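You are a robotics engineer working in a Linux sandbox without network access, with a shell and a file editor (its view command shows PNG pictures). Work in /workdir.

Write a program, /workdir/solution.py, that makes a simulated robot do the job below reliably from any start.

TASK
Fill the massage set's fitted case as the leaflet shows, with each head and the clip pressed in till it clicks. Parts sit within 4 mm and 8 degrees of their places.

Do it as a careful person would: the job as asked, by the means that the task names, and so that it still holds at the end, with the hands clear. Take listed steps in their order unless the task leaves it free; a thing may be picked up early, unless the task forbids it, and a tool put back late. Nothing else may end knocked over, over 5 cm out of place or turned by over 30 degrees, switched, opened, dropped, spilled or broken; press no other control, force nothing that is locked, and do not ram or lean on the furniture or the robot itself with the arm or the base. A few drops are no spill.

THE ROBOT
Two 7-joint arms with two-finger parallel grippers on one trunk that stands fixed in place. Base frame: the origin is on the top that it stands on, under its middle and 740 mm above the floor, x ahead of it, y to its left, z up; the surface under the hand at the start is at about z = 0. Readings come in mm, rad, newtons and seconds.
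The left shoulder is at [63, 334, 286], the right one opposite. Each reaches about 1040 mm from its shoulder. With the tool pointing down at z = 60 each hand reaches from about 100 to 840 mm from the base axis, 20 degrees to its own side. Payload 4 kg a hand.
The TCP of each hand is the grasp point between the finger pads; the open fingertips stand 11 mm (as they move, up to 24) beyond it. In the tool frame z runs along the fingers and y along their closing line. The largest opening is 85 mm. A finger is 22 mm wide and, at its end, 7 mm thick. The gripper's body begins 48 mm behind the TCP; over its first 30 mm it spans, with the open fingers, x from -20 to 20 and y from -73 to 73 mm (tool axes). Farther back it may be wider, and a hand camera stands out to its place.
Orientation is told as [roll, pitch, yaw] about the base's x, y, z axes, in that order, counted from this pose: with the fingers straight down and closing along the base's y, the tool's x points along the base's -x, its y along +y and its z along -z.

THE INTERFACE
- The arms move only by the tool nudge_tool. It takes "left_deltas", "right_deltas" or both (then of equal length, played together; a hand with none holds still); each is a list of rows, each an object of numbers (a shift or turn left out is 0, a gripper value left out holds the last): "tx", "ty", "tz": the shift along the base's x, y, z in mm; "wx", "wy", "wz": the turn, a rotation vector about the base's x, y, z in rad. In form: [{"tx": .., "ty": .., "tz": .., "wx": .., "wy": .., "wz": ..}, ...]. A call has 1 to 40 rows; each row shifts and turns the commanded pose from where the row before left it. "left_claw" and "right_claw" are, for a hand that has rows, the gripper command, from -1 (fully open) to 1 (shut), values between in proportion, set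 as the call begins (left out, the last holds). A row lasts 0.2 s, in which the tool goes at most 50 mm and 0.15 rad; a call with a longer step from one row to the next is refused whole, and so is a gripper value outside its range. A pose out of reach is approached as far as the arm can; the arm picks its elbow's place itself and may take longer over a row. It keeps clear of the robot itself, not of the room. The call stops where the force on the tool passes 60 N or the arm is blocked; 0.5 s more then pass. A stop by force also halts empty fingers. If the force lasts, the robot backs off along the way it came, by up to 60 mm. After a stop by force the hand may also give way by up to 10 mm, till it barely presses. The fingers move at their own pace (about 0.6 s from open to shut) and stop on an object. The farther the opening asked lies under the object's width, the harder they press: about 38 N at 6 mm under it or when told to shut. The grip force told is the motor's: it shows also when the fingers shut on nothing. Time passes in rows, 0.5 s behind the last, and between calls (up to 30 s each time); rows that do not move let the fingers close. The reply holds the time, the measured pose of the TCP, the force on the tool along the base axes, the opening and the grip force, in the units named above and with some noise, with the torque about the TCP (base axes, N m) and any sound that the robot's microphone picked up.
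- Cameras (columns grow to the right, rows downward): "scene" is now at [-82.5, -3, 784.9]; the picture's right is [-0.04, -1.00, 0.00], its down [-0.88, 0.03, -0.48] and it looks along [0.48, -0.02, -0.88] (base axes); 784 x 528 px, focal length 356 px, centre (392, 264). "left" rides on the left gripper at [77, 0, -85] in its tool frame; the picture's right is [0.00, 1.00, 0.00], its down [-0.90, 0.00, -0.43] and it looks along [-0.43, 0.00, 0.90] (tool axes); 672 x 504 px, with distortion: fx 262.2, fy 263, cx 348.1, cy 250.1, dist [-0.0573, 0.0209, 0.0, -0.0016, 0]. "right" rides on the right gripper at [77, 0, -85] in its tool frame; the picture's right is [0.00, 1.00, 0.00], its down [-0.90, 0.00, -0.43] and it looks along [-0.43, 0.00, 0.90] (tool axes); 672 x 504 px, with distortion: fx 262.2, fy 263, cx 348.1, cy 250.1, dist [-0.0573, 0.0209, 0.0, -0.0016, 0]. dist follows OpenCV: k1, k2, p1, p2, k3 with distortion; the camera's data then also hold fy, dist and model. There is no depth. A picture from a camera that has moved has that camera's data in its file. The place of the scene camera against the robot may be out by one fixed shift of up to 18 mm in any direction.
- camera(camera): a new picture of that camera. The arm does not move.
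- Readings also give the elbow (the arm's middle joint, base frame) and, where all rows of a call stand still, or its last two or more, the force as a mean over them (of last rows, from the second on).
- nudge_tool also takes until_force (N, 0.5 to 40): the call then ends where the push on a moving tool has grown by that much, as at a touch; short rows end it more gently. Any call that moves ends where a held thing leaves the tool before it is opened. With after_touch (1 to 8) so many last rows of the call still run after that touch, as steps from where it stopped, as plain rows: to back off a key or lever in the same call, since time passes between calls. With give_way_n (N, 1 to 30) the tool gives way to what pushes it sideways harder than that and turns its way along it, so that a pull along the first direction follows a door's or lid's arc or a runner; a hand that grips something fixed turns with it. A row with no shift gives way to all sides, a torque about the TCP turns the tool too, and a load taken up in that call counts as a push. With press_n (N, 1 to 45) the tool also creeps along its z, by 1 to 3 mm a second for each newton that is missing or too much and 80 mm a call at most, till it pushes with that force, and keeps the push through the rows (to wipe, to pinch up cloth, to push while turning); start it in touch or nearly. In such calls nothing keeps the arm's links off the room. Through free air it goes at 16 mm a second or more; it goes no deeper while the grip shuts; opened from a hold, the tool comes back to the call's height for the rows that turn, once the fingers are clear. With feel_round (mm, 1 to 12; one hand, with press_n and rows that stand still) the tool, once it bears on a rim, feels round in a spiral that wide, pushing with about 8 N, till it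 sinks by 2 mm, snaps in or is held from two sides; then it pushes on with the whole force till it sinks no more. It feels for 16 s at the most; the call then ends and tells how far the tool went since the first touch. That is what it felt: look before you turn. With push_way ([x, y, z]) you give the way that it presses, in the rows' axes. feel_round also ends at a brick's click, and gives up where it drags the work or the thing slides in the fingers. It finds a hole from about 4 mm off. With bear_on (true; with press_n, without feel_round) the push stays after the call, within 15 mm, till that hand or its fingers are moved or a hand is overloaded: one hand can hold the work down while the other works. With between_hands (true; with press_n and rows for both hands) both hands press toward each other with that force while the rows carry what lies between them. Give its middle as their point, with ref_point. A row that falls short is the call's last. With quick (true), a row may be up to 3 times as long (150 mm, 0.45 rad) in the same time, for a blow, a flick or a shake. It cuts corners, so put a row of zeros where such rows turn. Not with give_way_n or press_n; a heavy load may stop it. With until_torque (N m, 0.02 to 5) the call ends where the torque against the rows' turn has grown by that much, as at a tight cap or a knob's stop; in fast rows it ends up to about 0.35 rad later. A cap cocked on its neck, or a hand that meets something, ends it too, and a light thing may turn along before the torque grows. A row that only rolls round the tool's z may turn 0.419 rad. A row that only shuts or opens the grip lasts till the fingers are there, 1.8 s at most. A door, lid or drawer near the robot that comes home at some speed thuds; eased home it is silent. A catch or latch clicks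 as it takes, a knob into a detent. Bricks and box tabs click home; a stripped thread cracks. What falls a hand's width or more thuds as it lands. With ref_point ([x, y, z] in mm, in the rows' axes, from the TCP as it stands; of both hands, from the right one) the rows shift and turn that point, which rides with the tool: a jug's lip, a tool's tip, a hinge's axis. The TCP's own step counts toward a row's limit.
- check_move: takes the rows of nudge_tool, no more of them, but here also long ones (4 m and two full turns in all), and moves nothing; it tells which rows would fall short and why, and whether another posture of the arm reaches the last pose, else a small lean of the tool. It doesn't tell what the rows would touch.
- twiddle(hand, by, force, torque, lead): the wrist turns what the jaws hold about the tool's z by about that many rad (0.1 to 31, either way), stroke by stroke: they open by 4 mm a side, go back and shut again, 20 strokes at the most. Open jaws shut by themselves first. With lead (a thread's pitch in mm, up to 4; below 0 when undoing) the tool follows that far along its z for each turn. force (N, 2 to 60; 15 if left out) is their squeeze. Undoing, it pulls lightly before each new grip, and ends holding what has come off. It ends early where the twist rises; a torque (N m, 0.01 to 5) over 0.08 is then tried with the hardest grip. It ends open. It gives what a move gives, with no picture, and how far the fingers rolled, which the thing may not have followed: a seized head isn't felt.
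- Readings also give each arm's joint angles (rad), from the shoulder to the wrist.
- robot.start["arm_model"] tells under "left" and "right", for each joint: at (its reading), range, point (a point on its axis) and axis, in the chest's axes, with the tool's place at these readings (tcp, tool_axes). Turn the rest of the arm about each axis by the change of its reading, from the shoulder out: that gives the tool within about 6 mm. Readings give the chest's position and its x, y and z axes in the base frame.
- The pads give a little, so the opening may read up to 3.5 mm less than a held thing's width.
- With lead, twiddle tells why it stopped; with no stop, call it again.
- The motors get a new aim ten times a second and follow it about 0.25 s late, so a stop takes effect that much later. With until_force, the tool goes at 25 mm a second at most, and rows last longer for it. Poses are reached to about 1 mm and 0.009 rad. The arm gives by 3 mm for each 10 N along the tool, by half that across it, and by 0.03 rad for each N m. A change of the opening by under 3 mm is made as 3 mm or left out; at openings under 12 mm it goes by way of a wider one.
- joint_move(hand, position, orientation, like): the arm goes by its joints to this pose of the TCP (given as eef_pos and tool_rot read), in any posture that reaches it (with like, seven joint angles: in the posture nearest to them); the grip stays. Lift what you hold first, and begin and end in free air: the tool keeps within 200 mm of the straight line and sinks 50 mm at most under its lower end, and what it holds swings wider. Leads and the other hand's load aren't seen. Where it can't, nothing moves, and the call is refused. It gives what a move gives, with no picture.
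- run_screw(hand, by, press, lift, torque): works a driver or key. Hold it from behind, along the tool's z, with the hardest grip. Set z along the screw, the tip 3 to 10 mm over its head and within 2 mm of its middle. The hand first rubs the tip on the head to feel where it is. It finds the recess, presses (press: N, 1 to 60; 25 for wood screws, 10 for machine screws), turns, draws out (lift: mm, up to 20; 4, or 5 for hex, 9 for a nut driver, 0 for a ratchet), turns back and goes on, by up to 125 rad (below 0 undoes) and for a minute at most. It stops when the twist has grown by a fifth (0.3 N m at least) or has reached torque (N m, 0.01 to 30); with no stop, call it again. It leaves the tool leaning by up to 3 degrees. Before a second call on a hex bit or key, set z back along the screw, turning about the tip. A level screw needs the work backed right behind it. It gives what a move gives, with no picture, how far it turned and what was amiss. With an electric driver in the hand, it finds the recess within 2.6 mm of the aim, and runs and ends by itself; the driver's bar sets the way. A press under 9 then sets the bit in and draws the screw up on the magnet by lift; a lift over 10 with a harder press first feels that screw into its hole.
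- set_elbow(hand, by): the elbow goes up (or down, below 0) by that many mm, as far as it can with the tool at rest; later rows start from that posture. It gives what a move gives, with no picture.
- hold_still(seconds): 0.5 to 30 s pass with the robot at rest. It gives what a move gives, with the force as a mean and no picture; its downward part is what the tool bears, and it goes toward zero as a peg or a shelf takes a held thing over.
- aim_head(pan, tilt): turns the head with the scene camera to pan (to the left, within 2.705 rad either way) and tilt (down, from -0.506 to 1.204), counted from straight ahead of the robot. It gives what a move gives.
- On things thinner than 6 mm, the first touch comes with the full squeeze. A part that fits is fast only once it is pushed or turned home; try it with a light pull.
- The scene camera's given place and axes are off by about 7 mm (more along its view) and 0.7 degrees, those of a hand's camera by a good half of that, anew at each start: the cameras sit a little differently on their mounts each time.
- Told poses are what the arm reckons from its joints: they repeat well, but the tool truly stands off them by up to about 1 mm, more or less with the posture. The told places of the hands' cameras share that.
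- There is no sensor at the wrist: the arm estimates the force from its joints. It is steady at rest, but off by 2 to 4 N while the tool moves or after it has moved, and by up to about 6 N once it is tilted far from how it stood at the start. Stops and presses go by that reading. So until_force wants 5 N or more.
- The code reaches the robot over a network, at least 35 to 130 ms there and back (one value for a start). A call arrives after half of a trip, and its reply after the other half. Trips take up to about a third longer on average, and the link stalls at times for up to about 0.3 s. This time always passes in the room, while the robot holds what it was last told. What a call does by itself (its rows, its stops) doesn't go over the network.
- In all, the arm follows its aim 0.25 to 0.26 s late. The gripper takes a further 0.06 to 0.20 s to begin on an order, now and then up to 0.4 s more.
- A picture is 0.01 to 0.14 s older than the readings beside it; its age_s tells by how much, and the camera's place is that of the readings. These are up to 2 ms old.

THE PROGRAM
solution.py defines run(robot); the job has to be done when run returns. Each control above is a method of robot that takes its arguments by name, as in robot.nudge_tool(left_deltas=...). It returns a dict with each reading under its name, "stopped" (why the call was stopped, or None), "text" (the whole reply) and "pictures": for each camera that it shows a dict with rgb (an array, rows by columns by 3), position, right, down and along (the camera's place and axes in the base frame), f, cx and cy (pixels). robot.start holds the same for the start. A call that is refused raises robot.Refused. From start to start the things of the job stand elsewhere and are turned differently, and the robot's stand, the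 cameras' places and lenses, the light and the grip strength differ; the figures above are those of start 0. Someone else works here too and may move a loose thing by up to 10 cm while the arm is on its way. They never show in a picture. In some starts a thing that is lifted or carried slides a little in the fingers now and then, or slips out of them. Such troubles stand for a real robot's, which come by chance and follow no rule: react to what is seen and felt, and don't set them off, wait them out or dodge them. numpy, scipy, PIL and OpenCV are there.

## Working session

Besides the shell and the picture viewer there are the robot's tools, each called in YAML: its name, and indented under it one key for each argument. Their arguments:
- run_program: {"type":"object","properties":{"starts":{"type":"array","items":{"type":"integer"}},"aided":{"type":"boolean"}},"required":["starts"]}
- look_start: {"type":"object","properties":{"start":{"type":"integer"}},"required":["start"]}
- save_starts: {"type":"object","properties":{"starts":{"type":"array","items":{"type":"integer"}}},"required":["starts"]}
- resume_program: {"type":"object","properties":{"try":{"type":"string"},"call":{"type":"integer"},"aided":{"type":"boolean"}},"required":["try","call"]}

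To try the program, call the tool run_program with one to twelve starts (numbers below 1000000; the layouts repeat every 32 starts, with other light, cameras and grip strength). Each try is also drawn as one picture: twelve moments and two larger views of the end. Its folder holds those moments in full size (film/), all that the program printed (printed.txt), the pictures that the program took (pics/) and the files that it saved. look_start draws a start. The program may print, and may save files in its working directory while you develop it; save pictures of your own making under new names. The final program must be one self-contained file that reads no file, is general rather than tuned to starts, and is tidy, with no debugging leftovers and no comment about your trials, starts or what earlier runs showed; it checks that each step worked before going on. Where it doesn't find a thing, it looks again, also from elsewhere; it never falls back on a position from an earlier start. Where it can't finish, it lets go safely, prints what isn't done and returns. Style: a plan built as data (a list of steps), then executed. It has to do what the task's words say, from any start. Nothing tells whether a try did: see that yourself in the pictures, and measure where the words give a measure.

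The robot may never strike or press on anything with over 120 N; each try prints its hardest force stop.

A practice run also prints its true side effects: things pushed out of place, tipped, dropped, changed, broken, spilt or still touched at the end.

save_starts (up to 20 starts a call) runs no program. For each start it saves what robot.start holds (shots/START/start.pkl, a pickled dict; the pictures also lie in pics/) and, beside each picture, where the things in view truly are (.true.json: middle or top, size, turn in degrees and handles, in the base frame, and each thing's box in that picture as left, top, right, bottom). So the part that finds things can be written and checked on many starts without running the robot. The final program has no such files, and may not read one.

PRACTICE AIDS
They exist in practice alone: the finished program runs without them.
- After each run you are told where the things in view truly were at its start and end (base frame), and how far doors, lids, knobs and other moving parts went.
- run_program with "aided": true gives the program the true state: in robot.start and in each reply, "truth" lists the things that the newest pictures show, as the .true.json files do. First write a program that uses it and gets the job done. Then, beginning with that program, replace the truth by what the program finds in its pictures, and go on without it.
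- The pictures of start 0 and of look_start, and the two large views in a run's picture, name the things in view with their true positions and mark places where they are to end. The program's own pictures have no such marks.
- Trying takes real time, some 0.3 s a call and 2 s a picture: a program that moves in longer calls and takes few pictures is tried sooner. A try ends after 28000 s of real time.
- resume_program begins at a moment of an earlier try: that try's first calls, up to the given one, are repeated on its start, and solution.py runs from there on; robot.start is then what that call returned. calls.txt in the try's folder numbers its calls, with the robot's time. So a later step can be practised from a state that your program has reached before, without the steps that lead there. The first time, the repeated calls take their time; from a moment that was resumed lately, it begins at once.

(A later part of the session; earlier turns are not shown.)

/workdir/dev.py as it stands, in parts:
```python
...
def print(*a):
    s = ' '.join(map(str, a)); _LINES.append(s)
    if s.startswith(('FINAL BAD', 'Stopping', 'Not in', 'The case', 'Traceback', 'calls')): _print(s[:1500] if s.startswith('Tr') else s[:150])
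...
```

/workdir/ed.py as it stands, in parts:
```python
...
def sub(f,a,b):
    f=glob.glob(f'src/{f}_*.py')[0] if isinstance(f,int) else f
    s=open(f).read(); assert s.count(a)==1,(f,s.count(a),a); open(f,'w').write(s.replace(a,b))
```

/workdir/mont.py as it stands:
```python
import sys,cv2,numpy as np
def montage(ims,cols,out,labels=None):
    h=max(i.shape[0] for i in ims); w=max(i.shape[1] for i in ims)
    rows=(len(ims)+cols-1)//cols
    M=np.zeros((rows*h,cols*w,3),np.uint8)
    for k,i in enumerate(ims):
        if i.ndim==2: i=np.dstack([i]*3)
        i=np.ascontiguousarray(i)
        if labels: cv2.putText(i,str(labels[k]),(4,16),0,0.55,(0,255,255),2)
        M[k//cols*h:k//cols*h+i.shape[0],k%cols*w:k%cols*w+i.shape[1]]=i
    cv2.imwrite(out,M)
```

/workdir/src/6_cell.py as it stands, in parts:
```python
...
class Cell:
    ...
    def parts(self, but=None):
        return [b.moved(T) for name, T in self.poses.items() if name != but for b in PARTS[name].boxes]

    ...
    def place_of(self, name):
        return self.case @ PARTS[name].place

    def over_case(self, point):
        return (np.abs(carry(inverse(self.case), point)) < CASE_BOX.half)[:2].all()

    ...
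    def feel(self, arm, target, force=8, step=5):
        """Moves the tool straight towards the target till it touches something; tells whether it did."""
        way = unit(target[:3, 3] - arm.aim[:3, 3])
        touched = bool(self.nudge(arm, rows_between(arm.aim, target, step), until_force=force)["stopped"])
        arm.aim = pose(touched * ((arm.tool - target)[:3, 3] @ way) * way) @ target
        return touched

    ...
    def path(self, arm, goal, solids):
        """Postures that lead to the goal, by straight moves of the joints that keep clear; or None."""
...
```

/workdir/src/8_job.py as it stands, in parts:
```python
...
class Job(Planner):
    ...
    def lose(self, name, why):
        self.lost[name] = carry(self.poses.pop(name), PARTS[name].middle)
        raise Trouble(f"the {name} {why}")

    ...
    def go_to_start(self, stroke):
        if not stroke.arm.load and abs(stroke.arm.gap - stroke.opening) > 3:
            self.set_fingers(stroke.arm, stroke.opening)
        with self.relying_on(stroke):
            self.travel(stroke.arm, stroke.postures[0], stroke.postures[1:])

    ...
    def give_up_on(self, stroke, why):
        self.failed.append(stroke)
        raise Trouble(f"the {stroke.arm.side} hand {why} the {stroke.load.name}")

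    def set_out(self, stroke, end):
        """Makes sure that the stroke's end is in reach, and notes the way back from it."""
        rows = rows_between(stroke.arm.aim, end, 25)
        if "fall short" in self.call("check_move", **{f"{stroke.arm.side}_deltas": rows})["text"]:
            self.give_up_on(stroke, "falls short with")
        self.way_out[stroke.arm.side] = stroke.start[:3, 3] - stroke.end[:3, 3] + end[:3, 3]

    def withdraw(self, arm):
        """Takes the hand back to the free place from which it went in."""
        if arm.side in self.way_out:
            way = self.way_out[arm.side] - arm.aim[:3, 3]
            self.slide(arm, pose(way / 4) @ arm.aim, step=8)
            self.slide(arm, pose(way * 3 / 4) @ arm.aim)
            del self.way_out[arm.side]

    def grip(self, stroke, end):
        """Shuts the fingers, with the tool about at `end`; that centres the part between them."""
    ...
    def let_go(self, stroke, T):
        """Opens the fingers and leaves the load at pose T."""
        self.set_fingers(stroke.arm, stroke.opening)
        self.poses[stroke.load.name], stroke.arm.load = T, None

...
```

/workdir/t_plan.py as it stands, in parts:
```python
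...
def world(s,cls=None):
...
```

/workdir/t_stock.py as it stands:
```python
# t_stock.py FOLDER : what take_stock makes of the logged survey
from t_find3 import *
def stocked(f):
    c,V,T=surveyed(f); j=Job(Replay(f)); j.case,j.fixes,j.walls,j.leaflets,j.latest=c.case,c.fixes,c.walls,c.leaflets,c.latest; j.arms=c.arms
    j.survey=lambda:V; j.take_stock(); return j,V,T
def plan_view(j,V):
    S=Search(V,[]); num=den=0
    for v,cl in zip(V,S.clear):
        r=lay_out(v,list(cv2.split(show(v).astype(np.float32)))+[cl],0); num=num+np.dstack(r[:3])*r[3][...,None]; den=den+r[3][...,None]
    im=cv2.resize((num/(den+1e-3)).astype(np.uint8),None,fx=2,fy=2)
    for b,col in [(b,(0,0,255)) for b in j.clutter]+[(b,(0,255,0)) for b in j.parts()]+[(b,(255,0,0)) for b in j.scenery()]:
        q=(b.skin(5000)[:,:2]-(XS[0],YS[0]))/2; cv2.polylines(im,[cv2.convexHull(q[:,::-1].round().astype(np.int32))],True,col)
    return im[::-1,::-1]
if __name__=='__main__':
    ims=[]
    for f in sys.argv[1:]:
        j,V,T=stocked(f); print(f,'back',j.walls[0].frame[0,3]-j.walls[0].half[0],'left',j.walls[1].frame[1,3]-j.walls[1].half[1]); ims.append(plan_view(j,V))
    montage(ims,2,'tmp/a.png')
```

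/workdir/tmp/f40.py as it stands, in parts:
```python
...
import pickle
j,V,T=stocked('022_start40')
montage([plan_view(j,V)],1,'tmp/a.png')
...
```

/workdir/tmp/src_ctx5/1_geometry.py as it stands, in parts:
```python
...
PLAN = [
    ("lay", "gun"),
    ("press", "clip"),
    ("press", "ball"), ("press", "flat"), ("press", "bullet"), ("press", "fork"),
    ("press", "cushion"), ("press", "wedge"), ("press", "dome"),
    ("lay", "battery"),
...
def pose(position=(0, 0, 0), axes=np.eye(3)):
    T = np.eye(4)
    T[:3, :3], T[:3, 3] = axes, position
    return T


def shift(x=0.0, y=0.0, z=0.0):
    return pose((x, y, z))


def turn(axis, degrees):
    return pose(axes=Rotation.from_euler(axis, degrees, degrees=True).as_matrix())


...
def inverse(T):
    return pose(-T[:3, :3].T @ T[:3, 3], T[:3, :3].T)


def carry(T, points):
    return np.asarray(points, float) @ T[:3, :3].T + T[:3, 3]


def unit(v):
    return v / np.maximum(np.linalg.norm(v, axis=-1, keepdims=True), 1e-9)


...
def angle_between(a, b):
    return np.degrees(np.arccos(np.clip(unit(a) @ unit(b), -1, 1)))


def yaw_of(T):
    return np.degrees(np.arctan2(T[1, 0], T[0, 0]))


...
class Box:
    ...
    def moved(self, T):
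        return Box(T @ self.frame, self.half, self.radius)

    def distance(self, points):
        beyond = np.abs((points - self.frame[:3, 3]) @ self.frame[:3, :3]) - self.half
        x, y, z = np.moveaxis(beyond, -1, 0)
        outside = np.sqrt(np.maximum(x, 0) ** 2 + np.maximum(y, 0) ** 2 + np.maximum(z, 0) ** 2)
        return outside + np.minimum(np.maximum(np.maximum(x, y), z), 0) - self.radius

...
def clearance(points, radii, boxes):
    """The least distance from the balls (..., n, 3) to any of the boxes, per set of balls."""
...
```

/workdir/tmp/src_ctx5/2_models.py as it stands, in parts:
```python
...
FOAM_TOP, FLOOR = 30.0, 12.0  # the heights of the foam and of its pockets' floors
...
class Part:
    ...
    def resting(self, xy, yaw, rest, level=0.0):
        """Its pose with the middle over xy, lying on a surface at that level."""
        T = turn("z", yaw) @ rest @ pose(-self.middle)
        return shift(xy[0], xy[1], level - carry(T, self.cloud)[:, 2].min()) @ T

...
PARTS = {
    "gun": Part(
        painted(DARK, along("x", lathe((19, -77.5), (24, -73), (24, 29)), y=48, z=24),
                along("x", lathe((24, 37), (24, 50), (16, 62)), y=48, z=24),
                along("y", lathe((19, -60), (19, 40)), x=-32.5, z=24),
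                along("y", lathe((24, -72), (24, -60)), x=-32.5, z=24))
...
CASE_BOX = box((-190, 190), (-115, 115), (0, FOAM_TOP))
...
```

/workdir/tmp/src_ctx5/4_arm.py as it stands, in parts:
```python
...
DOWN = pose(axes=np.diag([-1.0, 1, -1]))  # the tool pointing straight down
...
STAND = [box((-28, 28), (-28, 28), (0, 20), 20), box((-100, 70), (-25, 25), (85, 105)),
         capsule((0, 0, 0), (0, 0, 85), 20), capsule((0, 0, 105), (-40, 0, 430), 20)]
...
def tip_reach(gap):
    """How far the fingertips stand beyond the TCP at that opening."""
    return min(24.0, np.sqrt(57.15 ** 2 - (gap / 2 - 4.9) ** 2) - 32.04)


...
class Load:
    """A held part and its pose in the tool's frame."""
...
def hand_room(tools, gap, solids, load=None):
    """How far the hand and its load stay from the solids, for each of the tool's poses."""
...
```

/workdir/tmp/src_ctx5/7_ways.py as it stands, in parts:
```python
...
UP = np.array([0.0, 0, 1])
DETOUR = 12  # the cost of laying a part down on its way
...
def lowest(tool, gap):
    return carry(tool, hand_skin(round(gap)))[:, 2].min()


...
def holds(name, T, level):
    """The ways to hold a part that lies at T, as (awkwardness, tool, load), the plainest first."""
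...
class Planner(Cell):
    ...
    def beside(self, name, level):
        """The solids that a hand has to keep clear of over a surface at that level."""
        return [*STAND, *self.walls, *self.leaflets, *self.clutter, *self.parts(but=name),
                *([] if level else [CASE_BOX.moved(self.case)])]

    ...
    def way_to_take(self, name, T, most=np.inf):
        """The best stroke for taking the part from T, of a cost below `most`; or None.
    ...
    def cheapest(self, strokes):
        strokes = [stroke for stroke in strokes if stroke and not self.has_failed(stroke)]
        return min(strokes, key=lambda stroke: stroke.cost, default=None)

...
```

View /workdir/tmp/a.png

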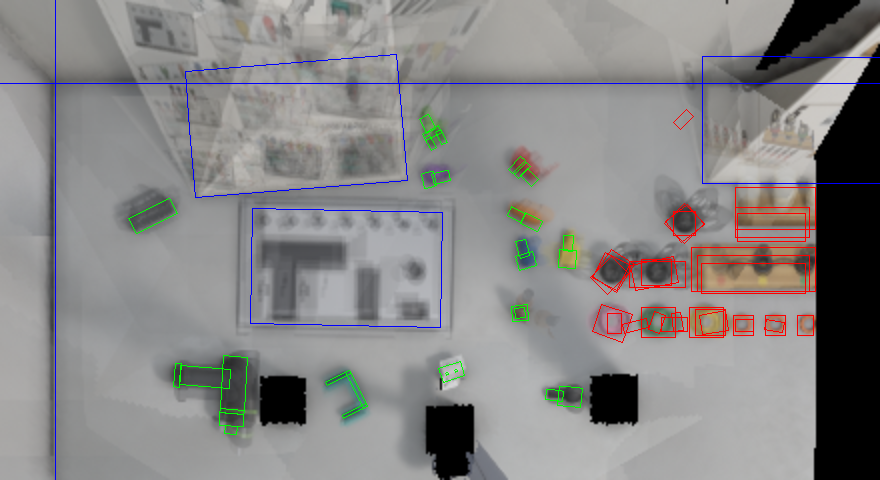

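```bash
cd /workdir && cat > tmp/f40b.py <<'E'
import sys; sys.path.insert(0,'/workdir')
from t_stock import *
import pickle
for f in ('022_start40','017_start8'):
    try:
        j,V,T=stocked(f)
    except Exception as e:
        print(f,'ERR',repr(e)); continue
    print(f,'leaf',[(b.frame[:3,3].round(),round(yaw_of(b.frame),1)) for b in j.leaflets],'back',j.walls[0].frame[0,3]-j.walls[0].half[0])
    for n in ('gun','clip','ball','flat','bullet'): j.poses[n]=j.place_of(n)
    name='fork'; P=j.poses[name]; print(P.round(2))
    groups={'stand':STAND,'walls':j.walls,'leaf':j.leaflets,'clutter':j.clutter,**{n:[b.moved(Q) for b in PARTS[n].boxes] for n,Q in j.poses.items() if n!=name}}
    out=[]
    for aw,tool,load in holds(name,P,0):
        r={k:round(float(hand_room([tool],load.width+8,g)[0]),1) for k,g in groups.items() if g}
        out.append((min(r.values()),round(aw,1),load.width,tool[:3,2].round(2),tool[:3,0].round(2),{k:v for k,v in r.items() if v<10}))
    out.sort(key=lambda o:-o[0])
    for o in out[:14]: print(o)
    print(j.way_to_take(name,P))
E
python tmp/f40b.py 2>&1 | cut -c1-220 | head -70; grep -n "fork" runs/017_start8/dbg.txt | head; cat shots/8/pics/*scene*.true.json 2>/dev/null | head -c 3000
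```

```text
022_start40 leaf [(array([607., 306., 104.]), np.float64(4.4)), (array([ 619., -719.,  104.]), np.float64(-0.1))] back 693.0
[[  0.04   0.47  -0.88 624.84]
 [  0.02  -0.88  -0.47  51.93]
 [ -1.     0.    -0.04  11.43]
 [  0.     0.     0.     1.  ]]
(0.2, 7.5, np.float64(66.0), array([-0.09,  0.25, -0.97]), array([ 0.47, -0.85, -0.26]), {'walls': 0.2})
(-2.3, 6.0, np.float64(66.0), array([ 0.04,  0.02, -1.  ]), array([ 0.47, -0.88,  0.  ]), {'leaf': -2.3})
(-2.3, 8.0, 36, array([ 0.44,  0.24, -0.87]), array([0.76, 0.41, 0.5 ]), {'leaf': -2.3})
(-2.3, 8.0, 36, array([ 0.44,  0.24, -0.87]), array([-0.76, -0.41, -0.5 ]), {'leaf': -2.3})
(-8.0, 6.5, 36, array([ 0.23,  0.12, -0.97]), array([0.85, 0.46, 0.26]), {'leaf': -8.0})
(-8.0, 6.5, 36, array([ 0.23,  0.12, -0.97]), array([-0.85, -0.46, -0.26]), {'leaf': -8.0})
(-9.0, 7.5, np.float64(66.0), array([-0.09,  0.25, -0.97]), array([-0.47,  0.85,  0.26]), {'leaf': -9.0})
(-10.5, 4.5, 20, array([ 0.62,  0.33, -0.71]), array([0.62, 0.33, 0.71]), {'leaf': -10.5})
(-10.5, 4.5, 20, array([ 0.62,  0.33, -0.71]), array([-0.62, -0.33, -0.71]), {'leaf': -10.5, 'dome': 3.1})
(-12.9, 2.5, 20, array([-0.12,  0.23, -0.97]), array([-0.88, -0.47,  0.  ]), {'walls': 0.1, 'leaf': -12.9})
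(-13.1, 5.0, 36, array([ 0., -0., -1.]), array([-0.88, -0.47,  0.  ]), {'leaf': -13.1})
(-16.1, 3.0, 20, array([ 0.44,  0.24, -0.87]), array([0.76, 0.41, 0.5 ]), {'leaf': -16.1})
(-16.1, 3.0, 20, array([ 0.44,  0.24, -0.87]), array([-0.76, -0.41, -0.5 ]), {'leaf': -16.1})
(-17.0, 5.0, 36, array([ 0., -0., -1.]), array([0.88, 0.47, 0.  ]), {'walls': 6.7, 'leaf': -17.0})
None
017_start8 leaf [(array([607., 307., 105.]), np.float64(4.7)), (array([ 622., -718.,  104.]), np.float64(0.4))] back 697.0
[[  0.04   0.47  -0.88 626.83]
 [  0.02  -0.88  -0.47  52.36]
 [ -1.    -0.    -0.04  11.46]
 [  0.     0.     0.     1.  ]]
(2.2, 7.5, np.float64(66.0), array([-0.09,  0.25, -0.96]), array([ 0.47, -0.85, -0.26]), {'walls': 2.2})
(-1.6, 6.0, np.float64(66.0), array([ 0.04,  0.02, -1.  ]), array([ 0.47, -0.88,  0.  ]), {'leaf': -1.6})
(-1.7, 8.0, 36, array([ 0.44,  0.24, -0.87]), array([0.76, 0.41, 0.5 ]), {'leaf': -1.7})
(-1.7, 8.0, 36, array([ 0.44,  0.24, -0.87]), array([-0.76, -0.41, -0.5 ]), {'leaf': -1.7})
(-7.3, 6.5, 36, array([ 0.23,  0.12, -0.97]), array([0.85, 0.46, 0.26]), {'leaf': -7.3})
(-7.3, 6.5, 36, array([ 0.23,  0.12, -0.97]), array([-0.85, -0.46, -0.26]), {'leaf': -7.3})
(-9.8, 4.5, 20, array([ 0.62,  0.33, -0.71]), array([0.62, 0.33, 0.71]), {'leaf': -9.8})
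(-9.8, 4.5, 20, array([ 0.62,  0.33, -0.71]), array([-0.62, -0.33, -0.71]), {'leaf': -9.8, 'dome': 3.0})
(-9.8, 7.5, np.float64(66.0), array([-0.09,  0.25, -0.96]), array([-0.47,  0.85,  0.26]), {'leaf': -9.8})
(-12.0, 2.5, 20, array([-0.12,  0.23, -0.97]), array([-0.88, -0.47, -0.  ]), {'walls': 2.1, 'leaf': -12.0})
(-12.4, 5.0, 36, array([-0.,  0., -1.]), array([-0.88, -0.47, -0.  ]), {'leaf': -12.4})
(-15.4, 3.0, 20, array([ 0.44,  0.24, -0.87]), array([0.76, 0.41, 0.5 ]), {'leaf': -15.4})
(-15.4, 3.0, 20, array([ 0.44,  0.24, -0.87]), array([-0.76, -0.41, -0.5 ]), {'leaf': -15.4})
(-16.1, 5.0, 36, array([-0.,  0., -1.]), array([0.88, 0.47, 0.  ]), {'walls': 8.7, 'leaf': -16.1})
Stroke(arm=<lib.Arm object at 0x7f27d176c050>, load=Load(name='fork', pose=array([[  0.26,   0.97,   0.  ,   0.  ],
       [ -0.  ,  -0.  ,   1.  , -33.  ],
       [  0.97,  -0.26,  -0.  ,  14.18],
       [  0.  ,   0.  ,   0.  ,   1.  ]]), width=np.float64(66.0), misses=()), start=array([[  0.47,  -0.88,  -0.09, 595.12],
       [ -0.85,  -0.47,   0.25,  31.19],
       [ -0.26,  -0.04,  -0.96, 123.6 ],
       [  0.  ,   0.  ,   0.  ,   1.  ]]), end=array([[  0.47,  -0.88,  -0.09, 598.98],
       [ -0.85,  -0.47,   0.25,  33.26],
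       [ -0.26,  -0.04,  -0.96,  23.7 ],
       [  0.  ,   0.  ,   0.  ,   1.  ]]), postures=array([[ 0.59,  1.07, -0.  ,  0.72,  0.16,  1.57,  0.47],
       [ 0.58,  1.18,  0.  ,  0.8 ,  0.16,  1.38,  0.44]]), opening=np.float64(74.0), cost=np.float64(23.947876435671446))
3:[37 91s] stock {'gun': 3, 'clip': 2, 'ball': 1, 'flat': 1, 'bullet': 1, 'fork': 2, 'cushion': 1, 'wedge': 1, 'dome': 1, 'battery': 1, 'charger': 1, 'bottle': 1} clutter 30
101:[290 638s] ===== fork
102:[290 638s] stroke left fork at [599.  33.  24.] lean 15 w 66.0 cost 23.9
105:[300 659s] stroke left fork at [294. -64.  24.] lean 15 w 66.0 cost 0.3
109:[308 678s] stroke right fork at [318. -60.  26.] lean 0 w 20 cost 0.8
116:[331 721s] stroke left fork at [406. 205.  65.] lean 0 w 18 cost 0.4
121:[344 745s]  SEAT fork
208:FINAL OK gun 1.2/0/0 clip 0.9/0/0 ball 0.6/0/0 flat 1.6/1/0 bullet 1.6/2/0 fork 0.6/0/1 cushion 0.6/0/0 wedge 0.6/1/1 dome 0.8/0/0 battery 1.2/0/0 charger 1.3/0/0 bottle 1.7/0/0
{"time_s": 0.0, "things": [{"name": "fitted case", "centre": [324.0, 207.0, 15.0], "size": [380.0, 230.0, 30.0], "yaw": -91.0, "tilt": 0, "foot_top_z": [0.0, 30.0], "box": [307, 166, 456, 273]}, {"name": "display massage gun", "centre": [72.0, 481.0, 24.0], "size": [155.0, 144.0, 48.0], "yaw": 177.0, "tilt": 0, "foot_top_z": [0.0, 48.0], "box": [253, 263, 275, 291]}, {"name": "battery pack", "centre": [426.0, 593.0, 18.0], "size": [35.0, 92.0, 35.0], "yaw": 26.0, "tilt": 0, "foot_top_z": [0.0, 35.0], "box": [268, 146, 299, 163]}, {"name": "charger", "centre": [115.0, -4.0, 32.0], "size": [45.0, 29.0, 64.0], "yaw": 108.0, "tilt": 0, "foot_top_z": [0.0, 64.0], "box": [419, 296, 438, 311]}, {"name": "oil bottle", "centre": [234.0, -140.0, 38.0], "size": [32.0, 32.0, 75.0], "yaw": 117.0, "tilt": 0, "foot_top_z":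 [0.0, 75.0], "box": [481, 271, 499, 289]}, {"name": "ball head", "centre": [69.0, -227.0, 16.0], "size": [38.0, 38.0, 66.0], "yaw": 84.0, "tilt": 78, "foot_top_z": [-9.0, 41.0], "box": [492, 343, 521, 363]}, {"name": "flat head", "centre": [351.0, -149.0, 15.0], "size": [36.0, 36.0, 52.0], "yaw": 15.0, "tilt": 78, "foot_top_z": [-8.0, 38.0], "box": [495, 238, 509, 257]}, {"name": "bullet head", "centre": [423.0, -150.0, 12.0], "size": [24.0, 24.0, 68.0], "yaw": 63.0, "tilt": 90, "foot_top_z": [0.0, 24.0], "box": [496, 217, 516, 235]}, {"name": "fork head", "centre": [596.0, 36.0, 10.0], "size": [36.0, 20.0, 66.0], "yaw": -62.0, "tilt": 94, "foot_top_z": [-3.0, 22.0], "box": [456, 155, 469, 175]}, {"name": "cushion head", "centre": [514.0, -150.0, 18.0], "size": [35.0, 35.0, 58.0], "yaw": -135.0, "tilt": 90, "foot_top_z": [0.0, 35.0], "box": [504, 191, 522, 211]}, {"name": "wedge head", "centre": [356.0, -236.0, 11.0], "size": [34.0, 22.0, 66.0], "yaw": -93.0, "tilt": 90, "foot_top_z": [0.0, 22.0], "box": [522, 245, 539, 268]}, {"name": "dome head", "centre": [503.0, 26.0, 14.0], "size": [30.0, 30.0, 51.0], "yaw": -77.0, "tilt": 81, "foot_top_z": [-5.0, 32.0], "box": [448, 182, 466, 193]}, {"name": "holding clip", "centre": [73.0, 205.0, 10.0], "size": [82.0, 20.0, 54.0], "yaw": 27.0, "tilt": 90, "foot_top_z": [0.0, 20.0], "box": [338, 277, 361, 310]}, {"name": "leaflet", "centre": [574.0, 304.0, 133.0], "size": [420.0, 193.0, 265.0], "yaw": -85.0, "tilt": 0, "foot_top_z": [0.0, 265.0], "box": [310, 45, 465, 186]}, {"name": "bulb cage", "centre": [315.0, -325.0, 38.0], "size": [51.0, 51.0, 76.0], "yaw": -90.0, "tilt": 0, "foot_top_z": [0.0, 76.0], "box": [550, 265, 580, 289]}, {"name": "pink shade", "centre": [215.0, -325.0, 9.0], "size": [58.0, 58.0, 17.0], "yaw": -90.0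, "tilt": 0, "foot_top_z": [0.0, 17.0], "box": [542, 301, 567, 324]}]}
```

```bash
cd /workdir && ls runs/022_start40/pics | head -30; ls runs/022_start40/film
```

```text
000_left.json
000_left.png
000_right.json
000_right.png
000_scene.json
000_scene.png
003_left.json
003_left.png
006_left.json
006_left.png
009_left.json
009_left.png
012_left.json
012_left.png
016_right.json
016_right.png
020_right.json
020_right.png
023_right.json
023_right.png
026_right.json
026_right.png
030_right.json
030_right.png
033_left.json
033_left.png
035_right.json
035_right.png
037_left.json
037_left.png
00_0s.png
01_38s.png
02_73s.png
03_131s.png
04_166s.png
05_234s.png
06_294s.png
07_372s.png
08_463s.png
09_615s.png
10_701s.png
11_724s.png
```

```bash
cd /workdir && cat t_plan.py | head -80; cat truth.py; sed -n 1,200p dev.py
```

```text
from fake import *
def world(s,cls=None):
    R=Fake(start(s)); c=(cls or Planner)(R); V=[c.view(k,p) for k,p in R.start['pictures'].items()]; c.case=c.find_case_anew([v for v in V if v.camera=='scene'])[0]; c.take_bearings(V,0); T=truth(s)
    t=T['fitted case']; c.case=shift(*t['centre'][:2])@turn('z',t['yaw']); t=T['leaflet']; c.leaflets[0]=LEAFLET_BOX.moved(shift(*t['centre'][:2])@turn('z',t['yaw']+90)@shift(-96))
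    ly=c.walls[1].frame[1,3]-c.walls[1].half[1]; bx=c.walls[0].frame[0,3]-c.walls[0].half[0]
    c.clutter=[box((bx-400,bx-345),(ly-1245,ly-1100),(0,90)),box((bx-505,bx-445),(ly-1400,ly-1095),(0,32))]
    for n,p in PARTS.items():
        t=tname(T,n)
        if t: c.poses[n]=p.resting(t['centre'],t['yaw']+OFF[n],p.rests[0])
    return R,c
def lean(T): return round(angle_between(T[:3,2],-UP))
if __name__=='__main__':
  for s in map(int,sys.argv[1:]):
    R,c=world(s); out=[]; t0=time.time()
    for _,n in PLAN:
        if n not in c.poses: out.append(n+' -'); c.poses[n]=c.case@PARTS[n].place; continue
        o=n+' '
        for k in range(2):
            st=c.way_to_take(n,c.poses[n])
            if not st: o+='NOTAKE'+str(c.poses[n][:2,3].round()); break
            o+=f'{st.arm.side[0]}{lean(st.end)}({st.cost:.0f})'; arm,load=st.arm,st.load
            w=c.way_in(arm,load)
            if w: break
            m=c.way_across(arm,load)
            if m: o+='x'; break
            r=c.way_to_set_down(arm,load)
            if not r: o+='NORELAY'; break
            c.poses[n]=r.end@load.pose; o+='>'+str(c.poses[n][:2,3].round())
        c.poses[n]=c.case@PARTS[n].place; out.append(o)
    print(s,round(time.time()-t0),'s',' | '.join(out),flush=True)
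import json,glob
def truth(s):
    T={}
    for c in ['scene','left','right']:
        for t in json.load(open(f'shots/{s}/pics/000_{c}.true.json'))['things']:
            T.setdefault(t['name'],t)
    return T

# ======================================================================== practice wrapper
import pickle as _pickle, time as _time, traceback as _tb
np.set_printoptions(precision=2, suppress=True, linewidth=220)
_print, _LINES = print, []
def print(*a):
    s = ' '.join(map(str, a)); _LINES.append(s)
    if s.startswith(('FINAL BAD', 'Stopping', 'Not in', 'The case', 'Traceback', 'calls')): _print(s[:1500] if s.startswith('Tr') else s[:150])
class _Spy:
    def __init__(s, robot):
        s.r, s.Refused, s.start, s.log, s.n, s.truth, s.clock = robot, robot.Refused, robot.start, [], 0, {}, 0
        s.keep('start', {}, robot.start)
    def keep(s, name, kw, rep):
        r = dict(rep)
        if 'pictures' in r: r['pictures'] = {c: {k: v for k, v in p.items() if k != 'rgb'} for c, p in r['pictures'].items()}
        s.log.append((s.n, name, kw, r)); s.clock = rep.get('clock', s.clock)
        for t in rep.get('truth', None) or []: s.truth[t['name']] = t
    def __getattr__(s, name):
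        def f(**kw):
            s.n += 1
            try: rep = getattr(s.r, name)(**kw)
            except s.Refused as e:
                s.log.append((s.n, name, kw, {'refused': str(e)})); print('   REFUSED', s.n, name, e); raise
            s.keep(name, kw, rep)
            ex = [l[:200] for l in rep['text'].split('\n') if not l.startswith(('left_', 'right_', 'clock', 'chest', 'head pan', 'truth')) and 'joints allow' not in l and 'by as much as was asked' not in l]
            if ex and name not in ('camera', 'check_move'): print('   TEXT', s.n, name, ex)
            return rep
        return f
_run = run
def run(robot):
    global SPY
    SPY = _Spy(robot); t0 = _time.time()
    try:
        _run(SPY)
        if 'truth' in robot.start: _final()
    except Exception: print(_tb.format_exc())
    finally:
        _pickle.dump(SPY.log, open('log.pkl', 'wb')); _pickle.dump(globals().get('REC'), open('rec.pkl', 'wb'))
        print('calls', SPY.n, 'clock', SPY.clock, 'real', round(_time.time() - t0), 'cpu', round(_time.process_time()))
        open('dbg.txt', 'w').write('\n'.join(_LINES) + '\n')
_KEY = dict(gun='display massage gun', battery='battery pack', charger='charger', bottle='oil bottle', clip='holding clip')
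def _tru(n): return SPY.truth.get(_KEY.get(n, n + ' head'))
def _final():
    SPY.truth = {}
    for c in ('left', 'right', 'scene'): SPY.camera(camera=c)
    c = SPY.truth['fitted case']; C = shift(*c['centre'][:2]) @ turn('z', c['yaw']); out = []; bad = []
    for n, p in PARTS.items():
        t = _tru(n)
        if not t: out.append(n + ' unseen'); continue
        e = np.linalg.norm(carry(C @ p.place, p.middle) - t['centre']); per = {0: 0, 1: 360, 2: 180}[p.turns]
        y = per and abs((t['yaw'] - c['yaw'] + per / 2) % per - per / 2)
        out.append(f"{n} {e:.1f}/{t['tilt']}/{y:.0f}")
        if e > 3.5 or t['tilt'] > 6 or y > 6: bad.append(n)
    print('FINAL', 'BAD ' + str(bad) if bad else 'OK', ' '.join(out))
def _say(*a): print(f'[{SPY.n} {SPY.clock:.0f}s]', *a)
def _wrap(cls, name, before=None, after=None):
    f = getattr(cls, name)
    def g(self, *a, **k):
        b = before(self, *a, **k) if before else None
        r = f(self, *a, **k)
        if after: after(self, r, b, *a, **k)
        return r
    setattr(cls, name, g)
def _err(n, T):
    t = _tru(n); return None if not t else (carry(T, PARTS[n].middle) - t['centre']).round(1)
def _tw(T): return untwist(T) * [1, 1, 1, 57.3, 57.3, 57.3]
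def _lean(T): return round(angle_between(T[:3, 2], -UP))
def _hand(a):
    t = _tru(a.load.name); T = a.tool @ a.load.pose
    return t and f"err {_err(a.load.name, T)} tilt {angle_between(T[:3, 2], UP):.0f}/{t['tilt']}"
if 'Job' in globals():
    _wrap(Job, 'take_stock', after=lambda s, r, b: _say('stock', {n: (None if n not in s.poses or _err(n, s.poses[n]) is None else round(float(np.linalg.norm(_err(n, s.poses[n]))))) for n in PARTS}, 'clutter', len(s.clutter)))
    _wrap(Job, 'carry_out', before=lambda s, a, n: _say('=====', n))
    _wrap(Job, 'go_to_start', before=lambda s, k: _say('stroke', k.arm.side, k.load.name, 'at', k.end[:3, 3].round(), 'lean', _lean(k.end), 'w', k.load.width, 'cost', round(k.cost, 1)))
    _wrap(Job, 'hand_over', before=lambda s, g, t: _say('handover', g.end[:3, 3].round(), _tw(inverse(g.end) @ t.end).round()))
    _wrap(Job, 'find_again', before=lambda s, n: _say('FIND AGAIN', n), after=lambda s, r, b, n: _say(' found', _err(n, s.poses[n]), _tru(n)))
    _wrap(Job, 'park', before=lambda s, a, k: _say('park', a.side))
    _wrap(Job, 'feel', after=lambda s, r, b, a, T, **k: (r or apart(a.tool, T)[0] > 1.5) and _say(' feel', k, 'miss', a.tool[:3, 3] - T[:3, 3], 'F', a.force, 'gap', a.gap, r, a.load and f'bottom {(a.tool @ a.load.pose)[2, 3]:.1f}'))
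    def _fits():
        r = ' '.join(_FITS[:3]) + (f' +{len(_FITS) - 3}' if len(_FITS) > 3 else ''); _FITS.clear(); return r
    _FITS = []
    _wrap(Job, 'check_load', before=lambda s, a, v: (_FITS.clear(), a.load.pose)[1], after=lambda s, r, b, a, v: _say(' load', len(v), _fits(), _tw(shift(z=-10) @ a.load.pose @ inverse(b) @ shift(z=10)).round(1), _hand(a), 'gap', a.gap))
    _wrap(Job, 'refit', before=lambda s, k, h: _FITS.clear(), after=lambda s, r, b, k, h: _say(' refit', _fits(), _err(k.load.name, r)))
    _wrap(Job, 'case_in', after=lambda s, r, b, v, a: _say(' case', _tw(inverse(s.case) @ r).round(1)) if apart(s.case, r)[0] > 1.5 else 0)
    _wrap(Job, 'carry_out', after=lambda s, r, b, a, n: _say(' SEAT', n))
    _fit_part = fit_part
    def fit_part(part, T, views, *a, **k):
        r = _fit_part(part, T, views, *a, **k)
        _FITS.append(f'({r.share:.2f} n{r.count} {apart(T, r.pose)[0]:.1f}/{apart(T, r.pose)[1]:.1f})')
        return r
    REC = []
    def _rec(kind, name, T, views, s): REC.extend((getattr(v, 'n', 0), kind, name, T.copy(), v.eye.copy()) for v in views)
    _wrap(Job, 'look', after=lambda s, r, b, c: setattr(r, 'n', SPY.n))
    _wrap(Job, 'check_load', after=lambda s, r, b, a, v: _rec('load', a.load.name, a.tool @ a.load.pose, v, s))
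    _wrap(Job, 'case_in', after=lambda s, r, b, v, a: _rec('case', 'case', r, [v], s))
    _wrap(Job, 'refit', after=lambda s, r, b, k, h: _rec('refit', k.load.name, r, [s.latest[k.arm.side]], s))
```

```bash
cd /workdir && grep -n "===== wedge" -A60 runs/022_start34/dbg.txt | cut -c1-230 | head -90
```

```text
101:[301 578s] ===== wedge
102-[301 578s] stroke left wedge at [ 166. -215.   26.] lean 0 w 20 cost 2.5
103-[301 578s] park right
104-[304 594s]  refit (1.00 n119 1.0/0.3) [-0.1 -0.8  0.2]
105-[307 599s]  refit (0.97 n189 0.6/0.1) [-0.7 -0.8  0.2]
106-   TEXT 311 nudge_tool ['stopped in row 3 (left hand): the held thing left the tool; the commanded pose is now the measured one']
107-wedge: the left hand was stopped: stopped in row 3 (left hand): the held thing left the tool; the commanded pose is now the measured one
108-wedge: the wedge slipped out of the fingers
109-[313 606s] FIND AGAIN wedge
110-[317 609s] park left
111-[325 627s]  found [-1.1 -0.8  1.1] {'name': 'wedge head', 'centre': [147.0, -211.0, 11.0], 'size': [34.0, 22.0, 66.0], 'yaw': 109.0, 'tilt': 90, 'foot_top_z': [0.0, 22.0]}
112-[325 627s] stroke left wedge at [ 124. -219.   26.] lean 0 w 20 cost 2.9
113-[326 634s] park right
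114-[330 643s]  refit (1.00 n119 1.0/0.3) [-0.  -1.1  1.1]
115-[333 648s]  refit (0.97 n188 0.4/0.0) [-0.4 -0.9  1.1]
116-[336 653s] handover [370.  27. 153.] [ 45.   0.  14. -70. -70.  69.]
117-   REFUSED 338 joint_move it found no way there; nothing moved
118-[343 674s]  load 2 (0.02 n6 0.0/0.0) (0.13 n33 0.9/3.3) (0.45 n84 4.2/20.9) +13 [ 10.1   0.3   5.6   4.5 -78.4   3.7] err [-0.2  0.5 -0.2] tilt 124/124 gap 20.0
119-Stopping: there is no way on for the wedge.
120-[343 674s] stroke left wedge at [370.  27.  41.] lean 45 w 20 cost 0
121-[345 676s]  load 1 (1.00 n89 0.0/0.0) (1.00 n91 0.3/0.3) [ 0. -0. -0. -0.  0. -0.] err [-0.2  0.5 -0.2] tilt 124/124 gap 20.0
122-[347 681s]  feel {} miss [ 0.7  -0.   35.52] F [ 0.2  1.  -3. ] gap 20.0 True bottom 67.3
123-Not in the case: wedge, dome, battery, charger, bottle.
124-FINAL BAD ['wedge', 'dome', 'battery', 'charger', 'bottle'] gun 1.0/0/0 clip 0.1/0/0 ball 0.0/0/0 flat 1.0/1/0 bullet 0.0/1/0 fork 0.0/0/0 cushion 0.0/0/0 wedge 69.6/90/90 dome 273.8/81/0 battery 359.5/0/5 charger 259.0/0/71 b
125-calls 353 clock 685.0 real 496 cpu 103
```

```bash
cd /workdir && rm -rf tmp/src_ctx6 && cp -r src tmp/src_ctx6 && cat ed.py && python - <<'E'
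from ed import sub
sub(7,'''        for flip, pitch, roll in product(flips, range(-45, 46, 15), range(-30, 31, 15) if grip.rolls else [0]):
''','''        for flip, pitch, roll in product(flips, PITCHES, range(-30, 31, 15) if grip.rolls else [0]):
''')
sub(7,'''MISSES_PER_HOLD = 3  # after so many the part is laid down and taken anew
''','''MISSES_PER_HOLD = 3  # after so many the part is laid down and taken anew
PITCHES = np.linspace(-45, 45, 13)  # how a hand may lean about its fingers' closing line
RAKE = 55  # how far a fingertip goes to push a part out of a corner
''')
sub(7,'''    def way_to_set_down(self, arm, load, useful=True):
        """The stroke that lays the load on a free spot; if `useful`, one from which it gets on directly."""
''','''    def ways_to_set_down(self, arm, load, rests):
        """Strokes that lay the load on a free spot in one of those ways, the handiest first, with its poses."""
''')
sub(7,'''            for rest, yaw in product(part.rests, range(0, 360, 30)):
''','''            for rest, yaw in product(rests, range(0, 360, 30)):
''')
sub(7,'''            for stroke, T in sorted(options, key=lambda option: option[0].cost)[:5]:
                if not useful or self.way_to_take(load.name, T, most=DETOUR):
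                    return stroke
        return None
''','''            yield from sorted(options, key=lambda option: option[0].cost)[:5]

    def way_to_set_down(self, arm, load):
        """The stroke that lays the load down so that it gets on directly from there, or else as it hangs."""
        part = PARTS[load.name]
        for stroke, T in self.ways_to_set_down(arm, load, part.rests):
            if self.way_to_take(load.name, T, most=DETOUR):
                return stroke
        hanging = [pose(axes=(turn("y", pitch) @ DOWN @ load.pose)[:3, :3]) for pitch in PITCHES]
        for rest in sorted(hanging, key=lambda rest: carry(part.resting((0, 0), 0, rest), part.middle)[2]):
            for stroke, _ in self.ways_to_set_down(arm, load, [rest]):
                return stroke
        return None

    def way_to_rake(self, name):
        """The stroke that sets shut fingers down behind a cornered part, and the shift that frees it; or None."""
        part, T = PARTS[name], self.poses[name]
        middle, shares = carry(T, part.middle), np.linspace(0, 1, 5)
        level = FOAM_TOP * self.over_case(middle)
        solids, own = self.beside(name, level), [b.moved(T) for b in part.boxes]
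        sweeps = [RAKE * turn("z", bearing)[:3, 0] for bearing in range(0, 360, 20)]
        rooms = [clearance(carry(T, part.skin) + shares[:, None, None] * sweep, 0, solids) for sweep in sweeps]
        for sweep, room in sorted(zip(sweeps, rooms), key=lambda option: -option[1].sum()):
            if (room.min() < min(room[0] - 1, 3) or self.over_case(middle + sweep) != bool(level)
                    or not self.way_to_take(name, pose(sweep) @ T)):
                continue
            strokes = []
            for yaw, pitch in product(range(0, 360, 30), (0, -20, 20, 40)):
                tool = pose(middle) @ turn("z", yaw) @ DOWN @ turn("y", pitch) @ shift(z=-tip_reach(0))
                tool = shift(z=level + 4 - lowest(tool, 0)) @ tool
                tools = [pose(-back * unit(sweep)) @ tool for back in range(0, 90, 5)]
                free = hand_room(tools, 0, own) > 3
                for end in [tools[k] for k in range(1, len(tools)) if free[k] and not free[k - 1]][:1]:
                    if hand_room([pose(share * sweep) @ end for share in shares], 0, solids).min() > 3:
                        load = Load(name, inverse(end) @ T, 0)
                        strokes += [self.stroke(arm, end, load, [80 * UP], solids + own, (0,))
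                                    for arm in self.arms.values()]
            if stroke := self.cheapest(strokes):
                return stroke, sweep
        return None
''')
sub(8,'''        self.let_go(stroke, shift(z=-carry(T, PARTS[arm.load.name].cloud)[:, 2].min()) @ T)
        self.withdraw(arm)
''','''        self.let_go(stroke, shift(z=-carry(T, PARTS[name].cloud)[:, 2].min()) @ T)
        self.withdraw(arm)
        if all(angle_between(T[2, :3], rest[2, :3]) > 5 for rest in PARTS[name].rests):
            self.lose(name, "could not be laid flat")

    def rake(self, stroke, sweep):
        """Pushes a part that no hand can get hold of out into the open."""
        arm, name = stroke.arm, stroke.load.name
        self.go_to_start(stroke)
        self.set_out(stroke, stroke.end)
        if self.feel(arm, stroke.end):
            self.give_up_on(stroke, "met something beside")
        self.feel(arm, pose(sweep) @ stroke.end)
        self.withdraw(arm)
        self.poses[name] = pose(sweep) @ self.poses[name]
        self.lose(name, "has been pushed out of its corner")
''')
sub(8,'''        arm, T = stroke.arm, stroke.end @ stroke.load.pose
''','''        arm, name, T = stroke.arm, stroke.load.name, stroke.end @ stroke.load.pose
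''')
sub(8,'''            self.lose(name, "can't be taken from where it seems to lie")
''','''            self.lose(name, "can't be taken from where it seems to lie")
        elif arm is None and (raking := self.way_to_rake(name)):
            self.rake(*raking)
''')
sub(8,'self.way_to_set_down(arm, arm.load, useful=False) or','self.way_to_set_down(arm, arm.load) or')
E
cat lib.py | head -40; cat > tmp/f40c.py <<'E'
import sys; sys.path.insert(0,'/workdir')
from t_stock import *
j,V,T=stocked('022_start40')
for n in ('gun','clip','ball','flat','bullet'): j.poses[n]=j.place_of(n)
t=time.time(); s=j.way_to_take('fork',j.poses['fork']); print(time.time()-t, s.arm.side, s.end.round(2), s.cost, s.opening, hand_room([s.end],s.opening,j.beside('fork',0)))
t=time.time(); s,w=j.way_to_rake('fork'); print(time.time()-t, s.arm.side, s.end.round(2), s.cost, w, hand_room([s.end],s.opening,j.beside('fork',0)))
E
python tmp/f40c.py
```

```text
import os; os.chdir('/workdir')
import glob
def sub(f,a,b):
    f=glob.glob(f'src/{f}_*.py')[0] if isinstance(f,int) else f
    s=open(f).read(); assert s.count(a)==1,(f,s.count(a),a); open(f,'w').write(s.replace(a,b))
import glob,pickle,time,sys
exec(compile(''.join(open(f).read() for f in sorted(glob.glob('/workdir/src/[0-9]*.py'))),'solution','exec'))
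from mont import montage
from truth import truth
np.set_printoptions(precision=2,suppress=True,linewidth=200)
OFF=dict(ball=180,flat=180,bullet=180,cushion=180,dome=180,fork=270,wedge=270,clip=270,gun=0,battery=0,charger=0,bottle=0)
def tname(T,n): 
    r=[t for k,t in T.items() if n in k.split()]; return r[0] if r else None
def start(s): return pickle.load(open(f'/workdir/shots/{s}/start.pkl','rb'))
def show(v): return np.clip(v.rgb[...,::-1]**.7*160,0,255).astype(np.uint8).copy()
def overlay(part,T,v,z=4,size=400,others=()):
    e=part_edges(part,T,v,2.5,others); c=v.project(carry(T,part.middle)); z=min(z,size/2.3/part.size/v.scale(carry(T,part.middle)))
    M=np.array([[z,0,size/2-c[0]*z],[0,z,size/2-c[1]*z]]); im=cv2.warpAffine(show(v),M,(size,size),flags=cv2.INTER_CUBIC)
    for q,m in zip(v.project(e.points),e.matched()): cv2.circle(im,tuple(np.round(M@[*q,1]).astype(int)),1,(255,255,255) if m else (255,0,255),-1)
    return im
def start_views(s):
    st=start(s); arms=[Arm(h,st) for h in('left','right')]; B=STAND+[b for a in arms for b in a.boxes()]
    return [View(st['pictures'][c],c,np.eye(4),B) for c in('scene','left','right')]
def yawof(T): return np.degrees(np.arctan2(T[1,0],T[0,0]))
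import cv2 as _cv
class Replay:
    """Feeds a logged run back to the program."""
    class Refused(Exception): pass
    def __init__(s,folder):
        s.f=glob.glob(f'/workdir/runs/{folder}*')[0]; s.log=pickle.load(open(s.f+'/log.pkl','rb')); s.i=0; fs=sorted((f for f in glob.glob(s.f+'/pics/*.png') if '/000_' not in f),key=lambda f:int(f.split('/')[-1].split('_')[0])); s.files=dict(zip([n for n,a,k,r in s.log if a=='camera'][::-1],fs[::-1])); s.start=s.get(0); s.truth={}; s.n=0
    def get(s,i):
        n,name,kw,r=s.log[i]; r=dict(r)
        if 'refused' in r: raise s.Refused(r['refused'])
        if 'pictures' in r: r['pictures']={c:dict(p,rgb=_cv.imread(s.files[n] if n else f'{s.f}/pics/000_{c}.png')[...,::-1]) for c,p in r['pictures'].items()}
        return r
    def __getattr__(s,name):
        def f(**kw):
            s.i+=1; s.n=s.i
            if s.i>=len(s.log) or s.log[s.i][1]!=name: raise SystemExit(f'replay differs at {s.i}: {name}')
            return s.get(s.i)
        return f
def logged_views(folder,upto=10**9):
    """A Cell and all views of a run (uncalibrated), with the last truth seen for each thing."""
    R=Replay(folder); c=Cell(R); V=[]; T={}
    for i,(n,name,kw,r) in enumerate(R.log):
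1.1775071620941162 left [[  0.47  -0.88  -0.02 596.08]
 [ -0.87  -0.47   0.14  34.62]
 [ -0.13  -0.04  -0.99  22.73]
 [  0.     0.     0.     1.  ]] 19.822997667111938 79.0 [9.77]
1.8148550987243652 left [[  0.38   0.87   0.32 565.56]
 [  0.66  -0.5    0.56  61.97]
 [  0.64   0.    -0.77  29.46]
 [  0.     0.     0.     1.  ]] 2.456673622071285 [ 27.5  -47.63   0.  ] [3.88]
```

```bash
cd /workdir && cat > t_mc.py <<'E'
from t_plan import *
rng=np.random.default_rng(int(sys.argv[1])); n_each=int(sys.argv[2]); tot=0; bad=0
for s in map(int,sys.argv[3:]):
    R,c=world(s); base=dict(c.poses); order=[n for _,n in PLAN]
    for _ in range(n_each):
        n=order[rng.integers(12)]
        if n not in base: continue
        c.poses={k:(c.place_of(k) if order.index(k)<order.index(n) else v) for k,v in base.items()}
        p=PARTS[n]; sol=c.beside(n,0)
        for _ in range(1000):
            xy=rng.uniform((60,-450),(680,700)); T=p.resting(xy,rng.uniform(0,360),p.rests[0])
            r=clearance(carry(T,p.skin),0,sol)
            if 8<r<35 and min(np.hypot(*(xy-(0,0))),2000)<760: break
        c.poses[n]=T; t=time.time(); st=c.way_to_take(n,T); tot+=1
        if not st:
            groups={'stand':STAND,'walls':c.walls,'leaf':c.leaflets,'clutter':c.clutter,'case':[CASE_BOX.moved(c.case)],'parts':c.parts(n)}
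            near={k:round(float(clearance(carry(T,p.skin),0,g))) for k,g in groups.items()}
            rk=c.way_to_rake(n); bad+=1
            print(s,n,xy.round(),{k:v for k,v in near.items() if v<40},'RAKE' if rk else 'NONE',round(time.time()-t),flush=True)
print(bad,'of',tot)
E
(timeout 560 python t_mc.py 1 14 0 1 2 3 4 5 > tmp/mc1.txt 2>&1 &) ; timeout 560 python t_mc.py 2 14 6 7 8 9 10 11 > tmp/mc2.txt 2>&1; sleep 15; cat tmp/mc1.txt tmp/mc2.txt
```

```text
1 battery [118. 594.] {'walls': 24} NONE 11
5 battery [ 378. -365.] {'clutter': 25} RAKE 4
5 fork [ 124. -405.] {'stand': 32} RAKE 2
8 bottle [654.  60.] {'walls': 29, 'leaf': 18} NONE 8
1 of 84
```

```bash
cd /workdir && cat tmp/mc1.txt; cat > tmp/gaps.py <<'E'
import sys; sys.path.insert(0,'/workdir')
from t_plan import *
out={}
for s in range(22):
    R,c=world(s)
    for n,T in c.poses.items():
        p=PARTS[n]
        groups={'stand':STAND,'walls':c.walls,'leaf':c.leaflets,'case':[CASE_BOX.moved(c.case)],'parts':c.parts(n)}
        for k,g in groups.items():
            d=min(b.distance(carry(T,p.skin)).min() for b in g); out.setdefault(k,[]).append((round(d),s,n))
for k,v in out.items(): print(k,sorted(v)[:9])
E
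python tmp/gaps.py
```

```text
1 battery [118. 594.] {'walls': 24} NONE 11
5 battery [ 378. -365.] {'clutter': 25} RAKE 4
5 fork [ 124. -405.] {'stand': 32} RAKE 2
3 of 84
stand [(21, 3, 'charger'), (21, 8, 'ball'), (22, 6, 'clip'), (22, 9, 'wedge'), (23, 18, 'clip'), (25, 16, 'clip'), (28, 4, 'clip'), (29, 8, 'gun'), (34, 12, 'cushion')]
walls [(39, 9, 'gun'), (44, 9, 'cushion'), (49, 21, 'clip'), (50, 5, 'battery'), (53, 0, 'battery'), (57, 4, 'bottle'), (59, 15, 'gun'), (63, 20, 'fork'), (71, 8, 'fork')]
leaf [(-3, 0, 'fork'), (21, 5, 'ball'), (23, 0, 'wedge'), (28, 6, 'fork'), (29, 8, 'dome'), (34, 20, 'bottle'), (35, 8, 'fork'), (35, 18, 'flat'), (36, 21, 'flat')]
case [(17, 12, 'dome'), (18, 12, 'charger'), (19, 5, 'charger'), (19, 13, 'wedge'), (23, 11, 'clip'), (26, 20, 'dome'), (30, 1, 'bullet'), (31, 11, 'flat'), (32, 3, 'clip')]
parts [(7, 13, 'fork'), (8, 13, 'flat'), (13, 9, 'flat'), (14, 9, 'bullet'), (18, 10, 'bullet'), (18, 10, 'dome'), (20, 20, 'bullet'), (20, 20, 'flat'), (22, 4, 'ball')]
```

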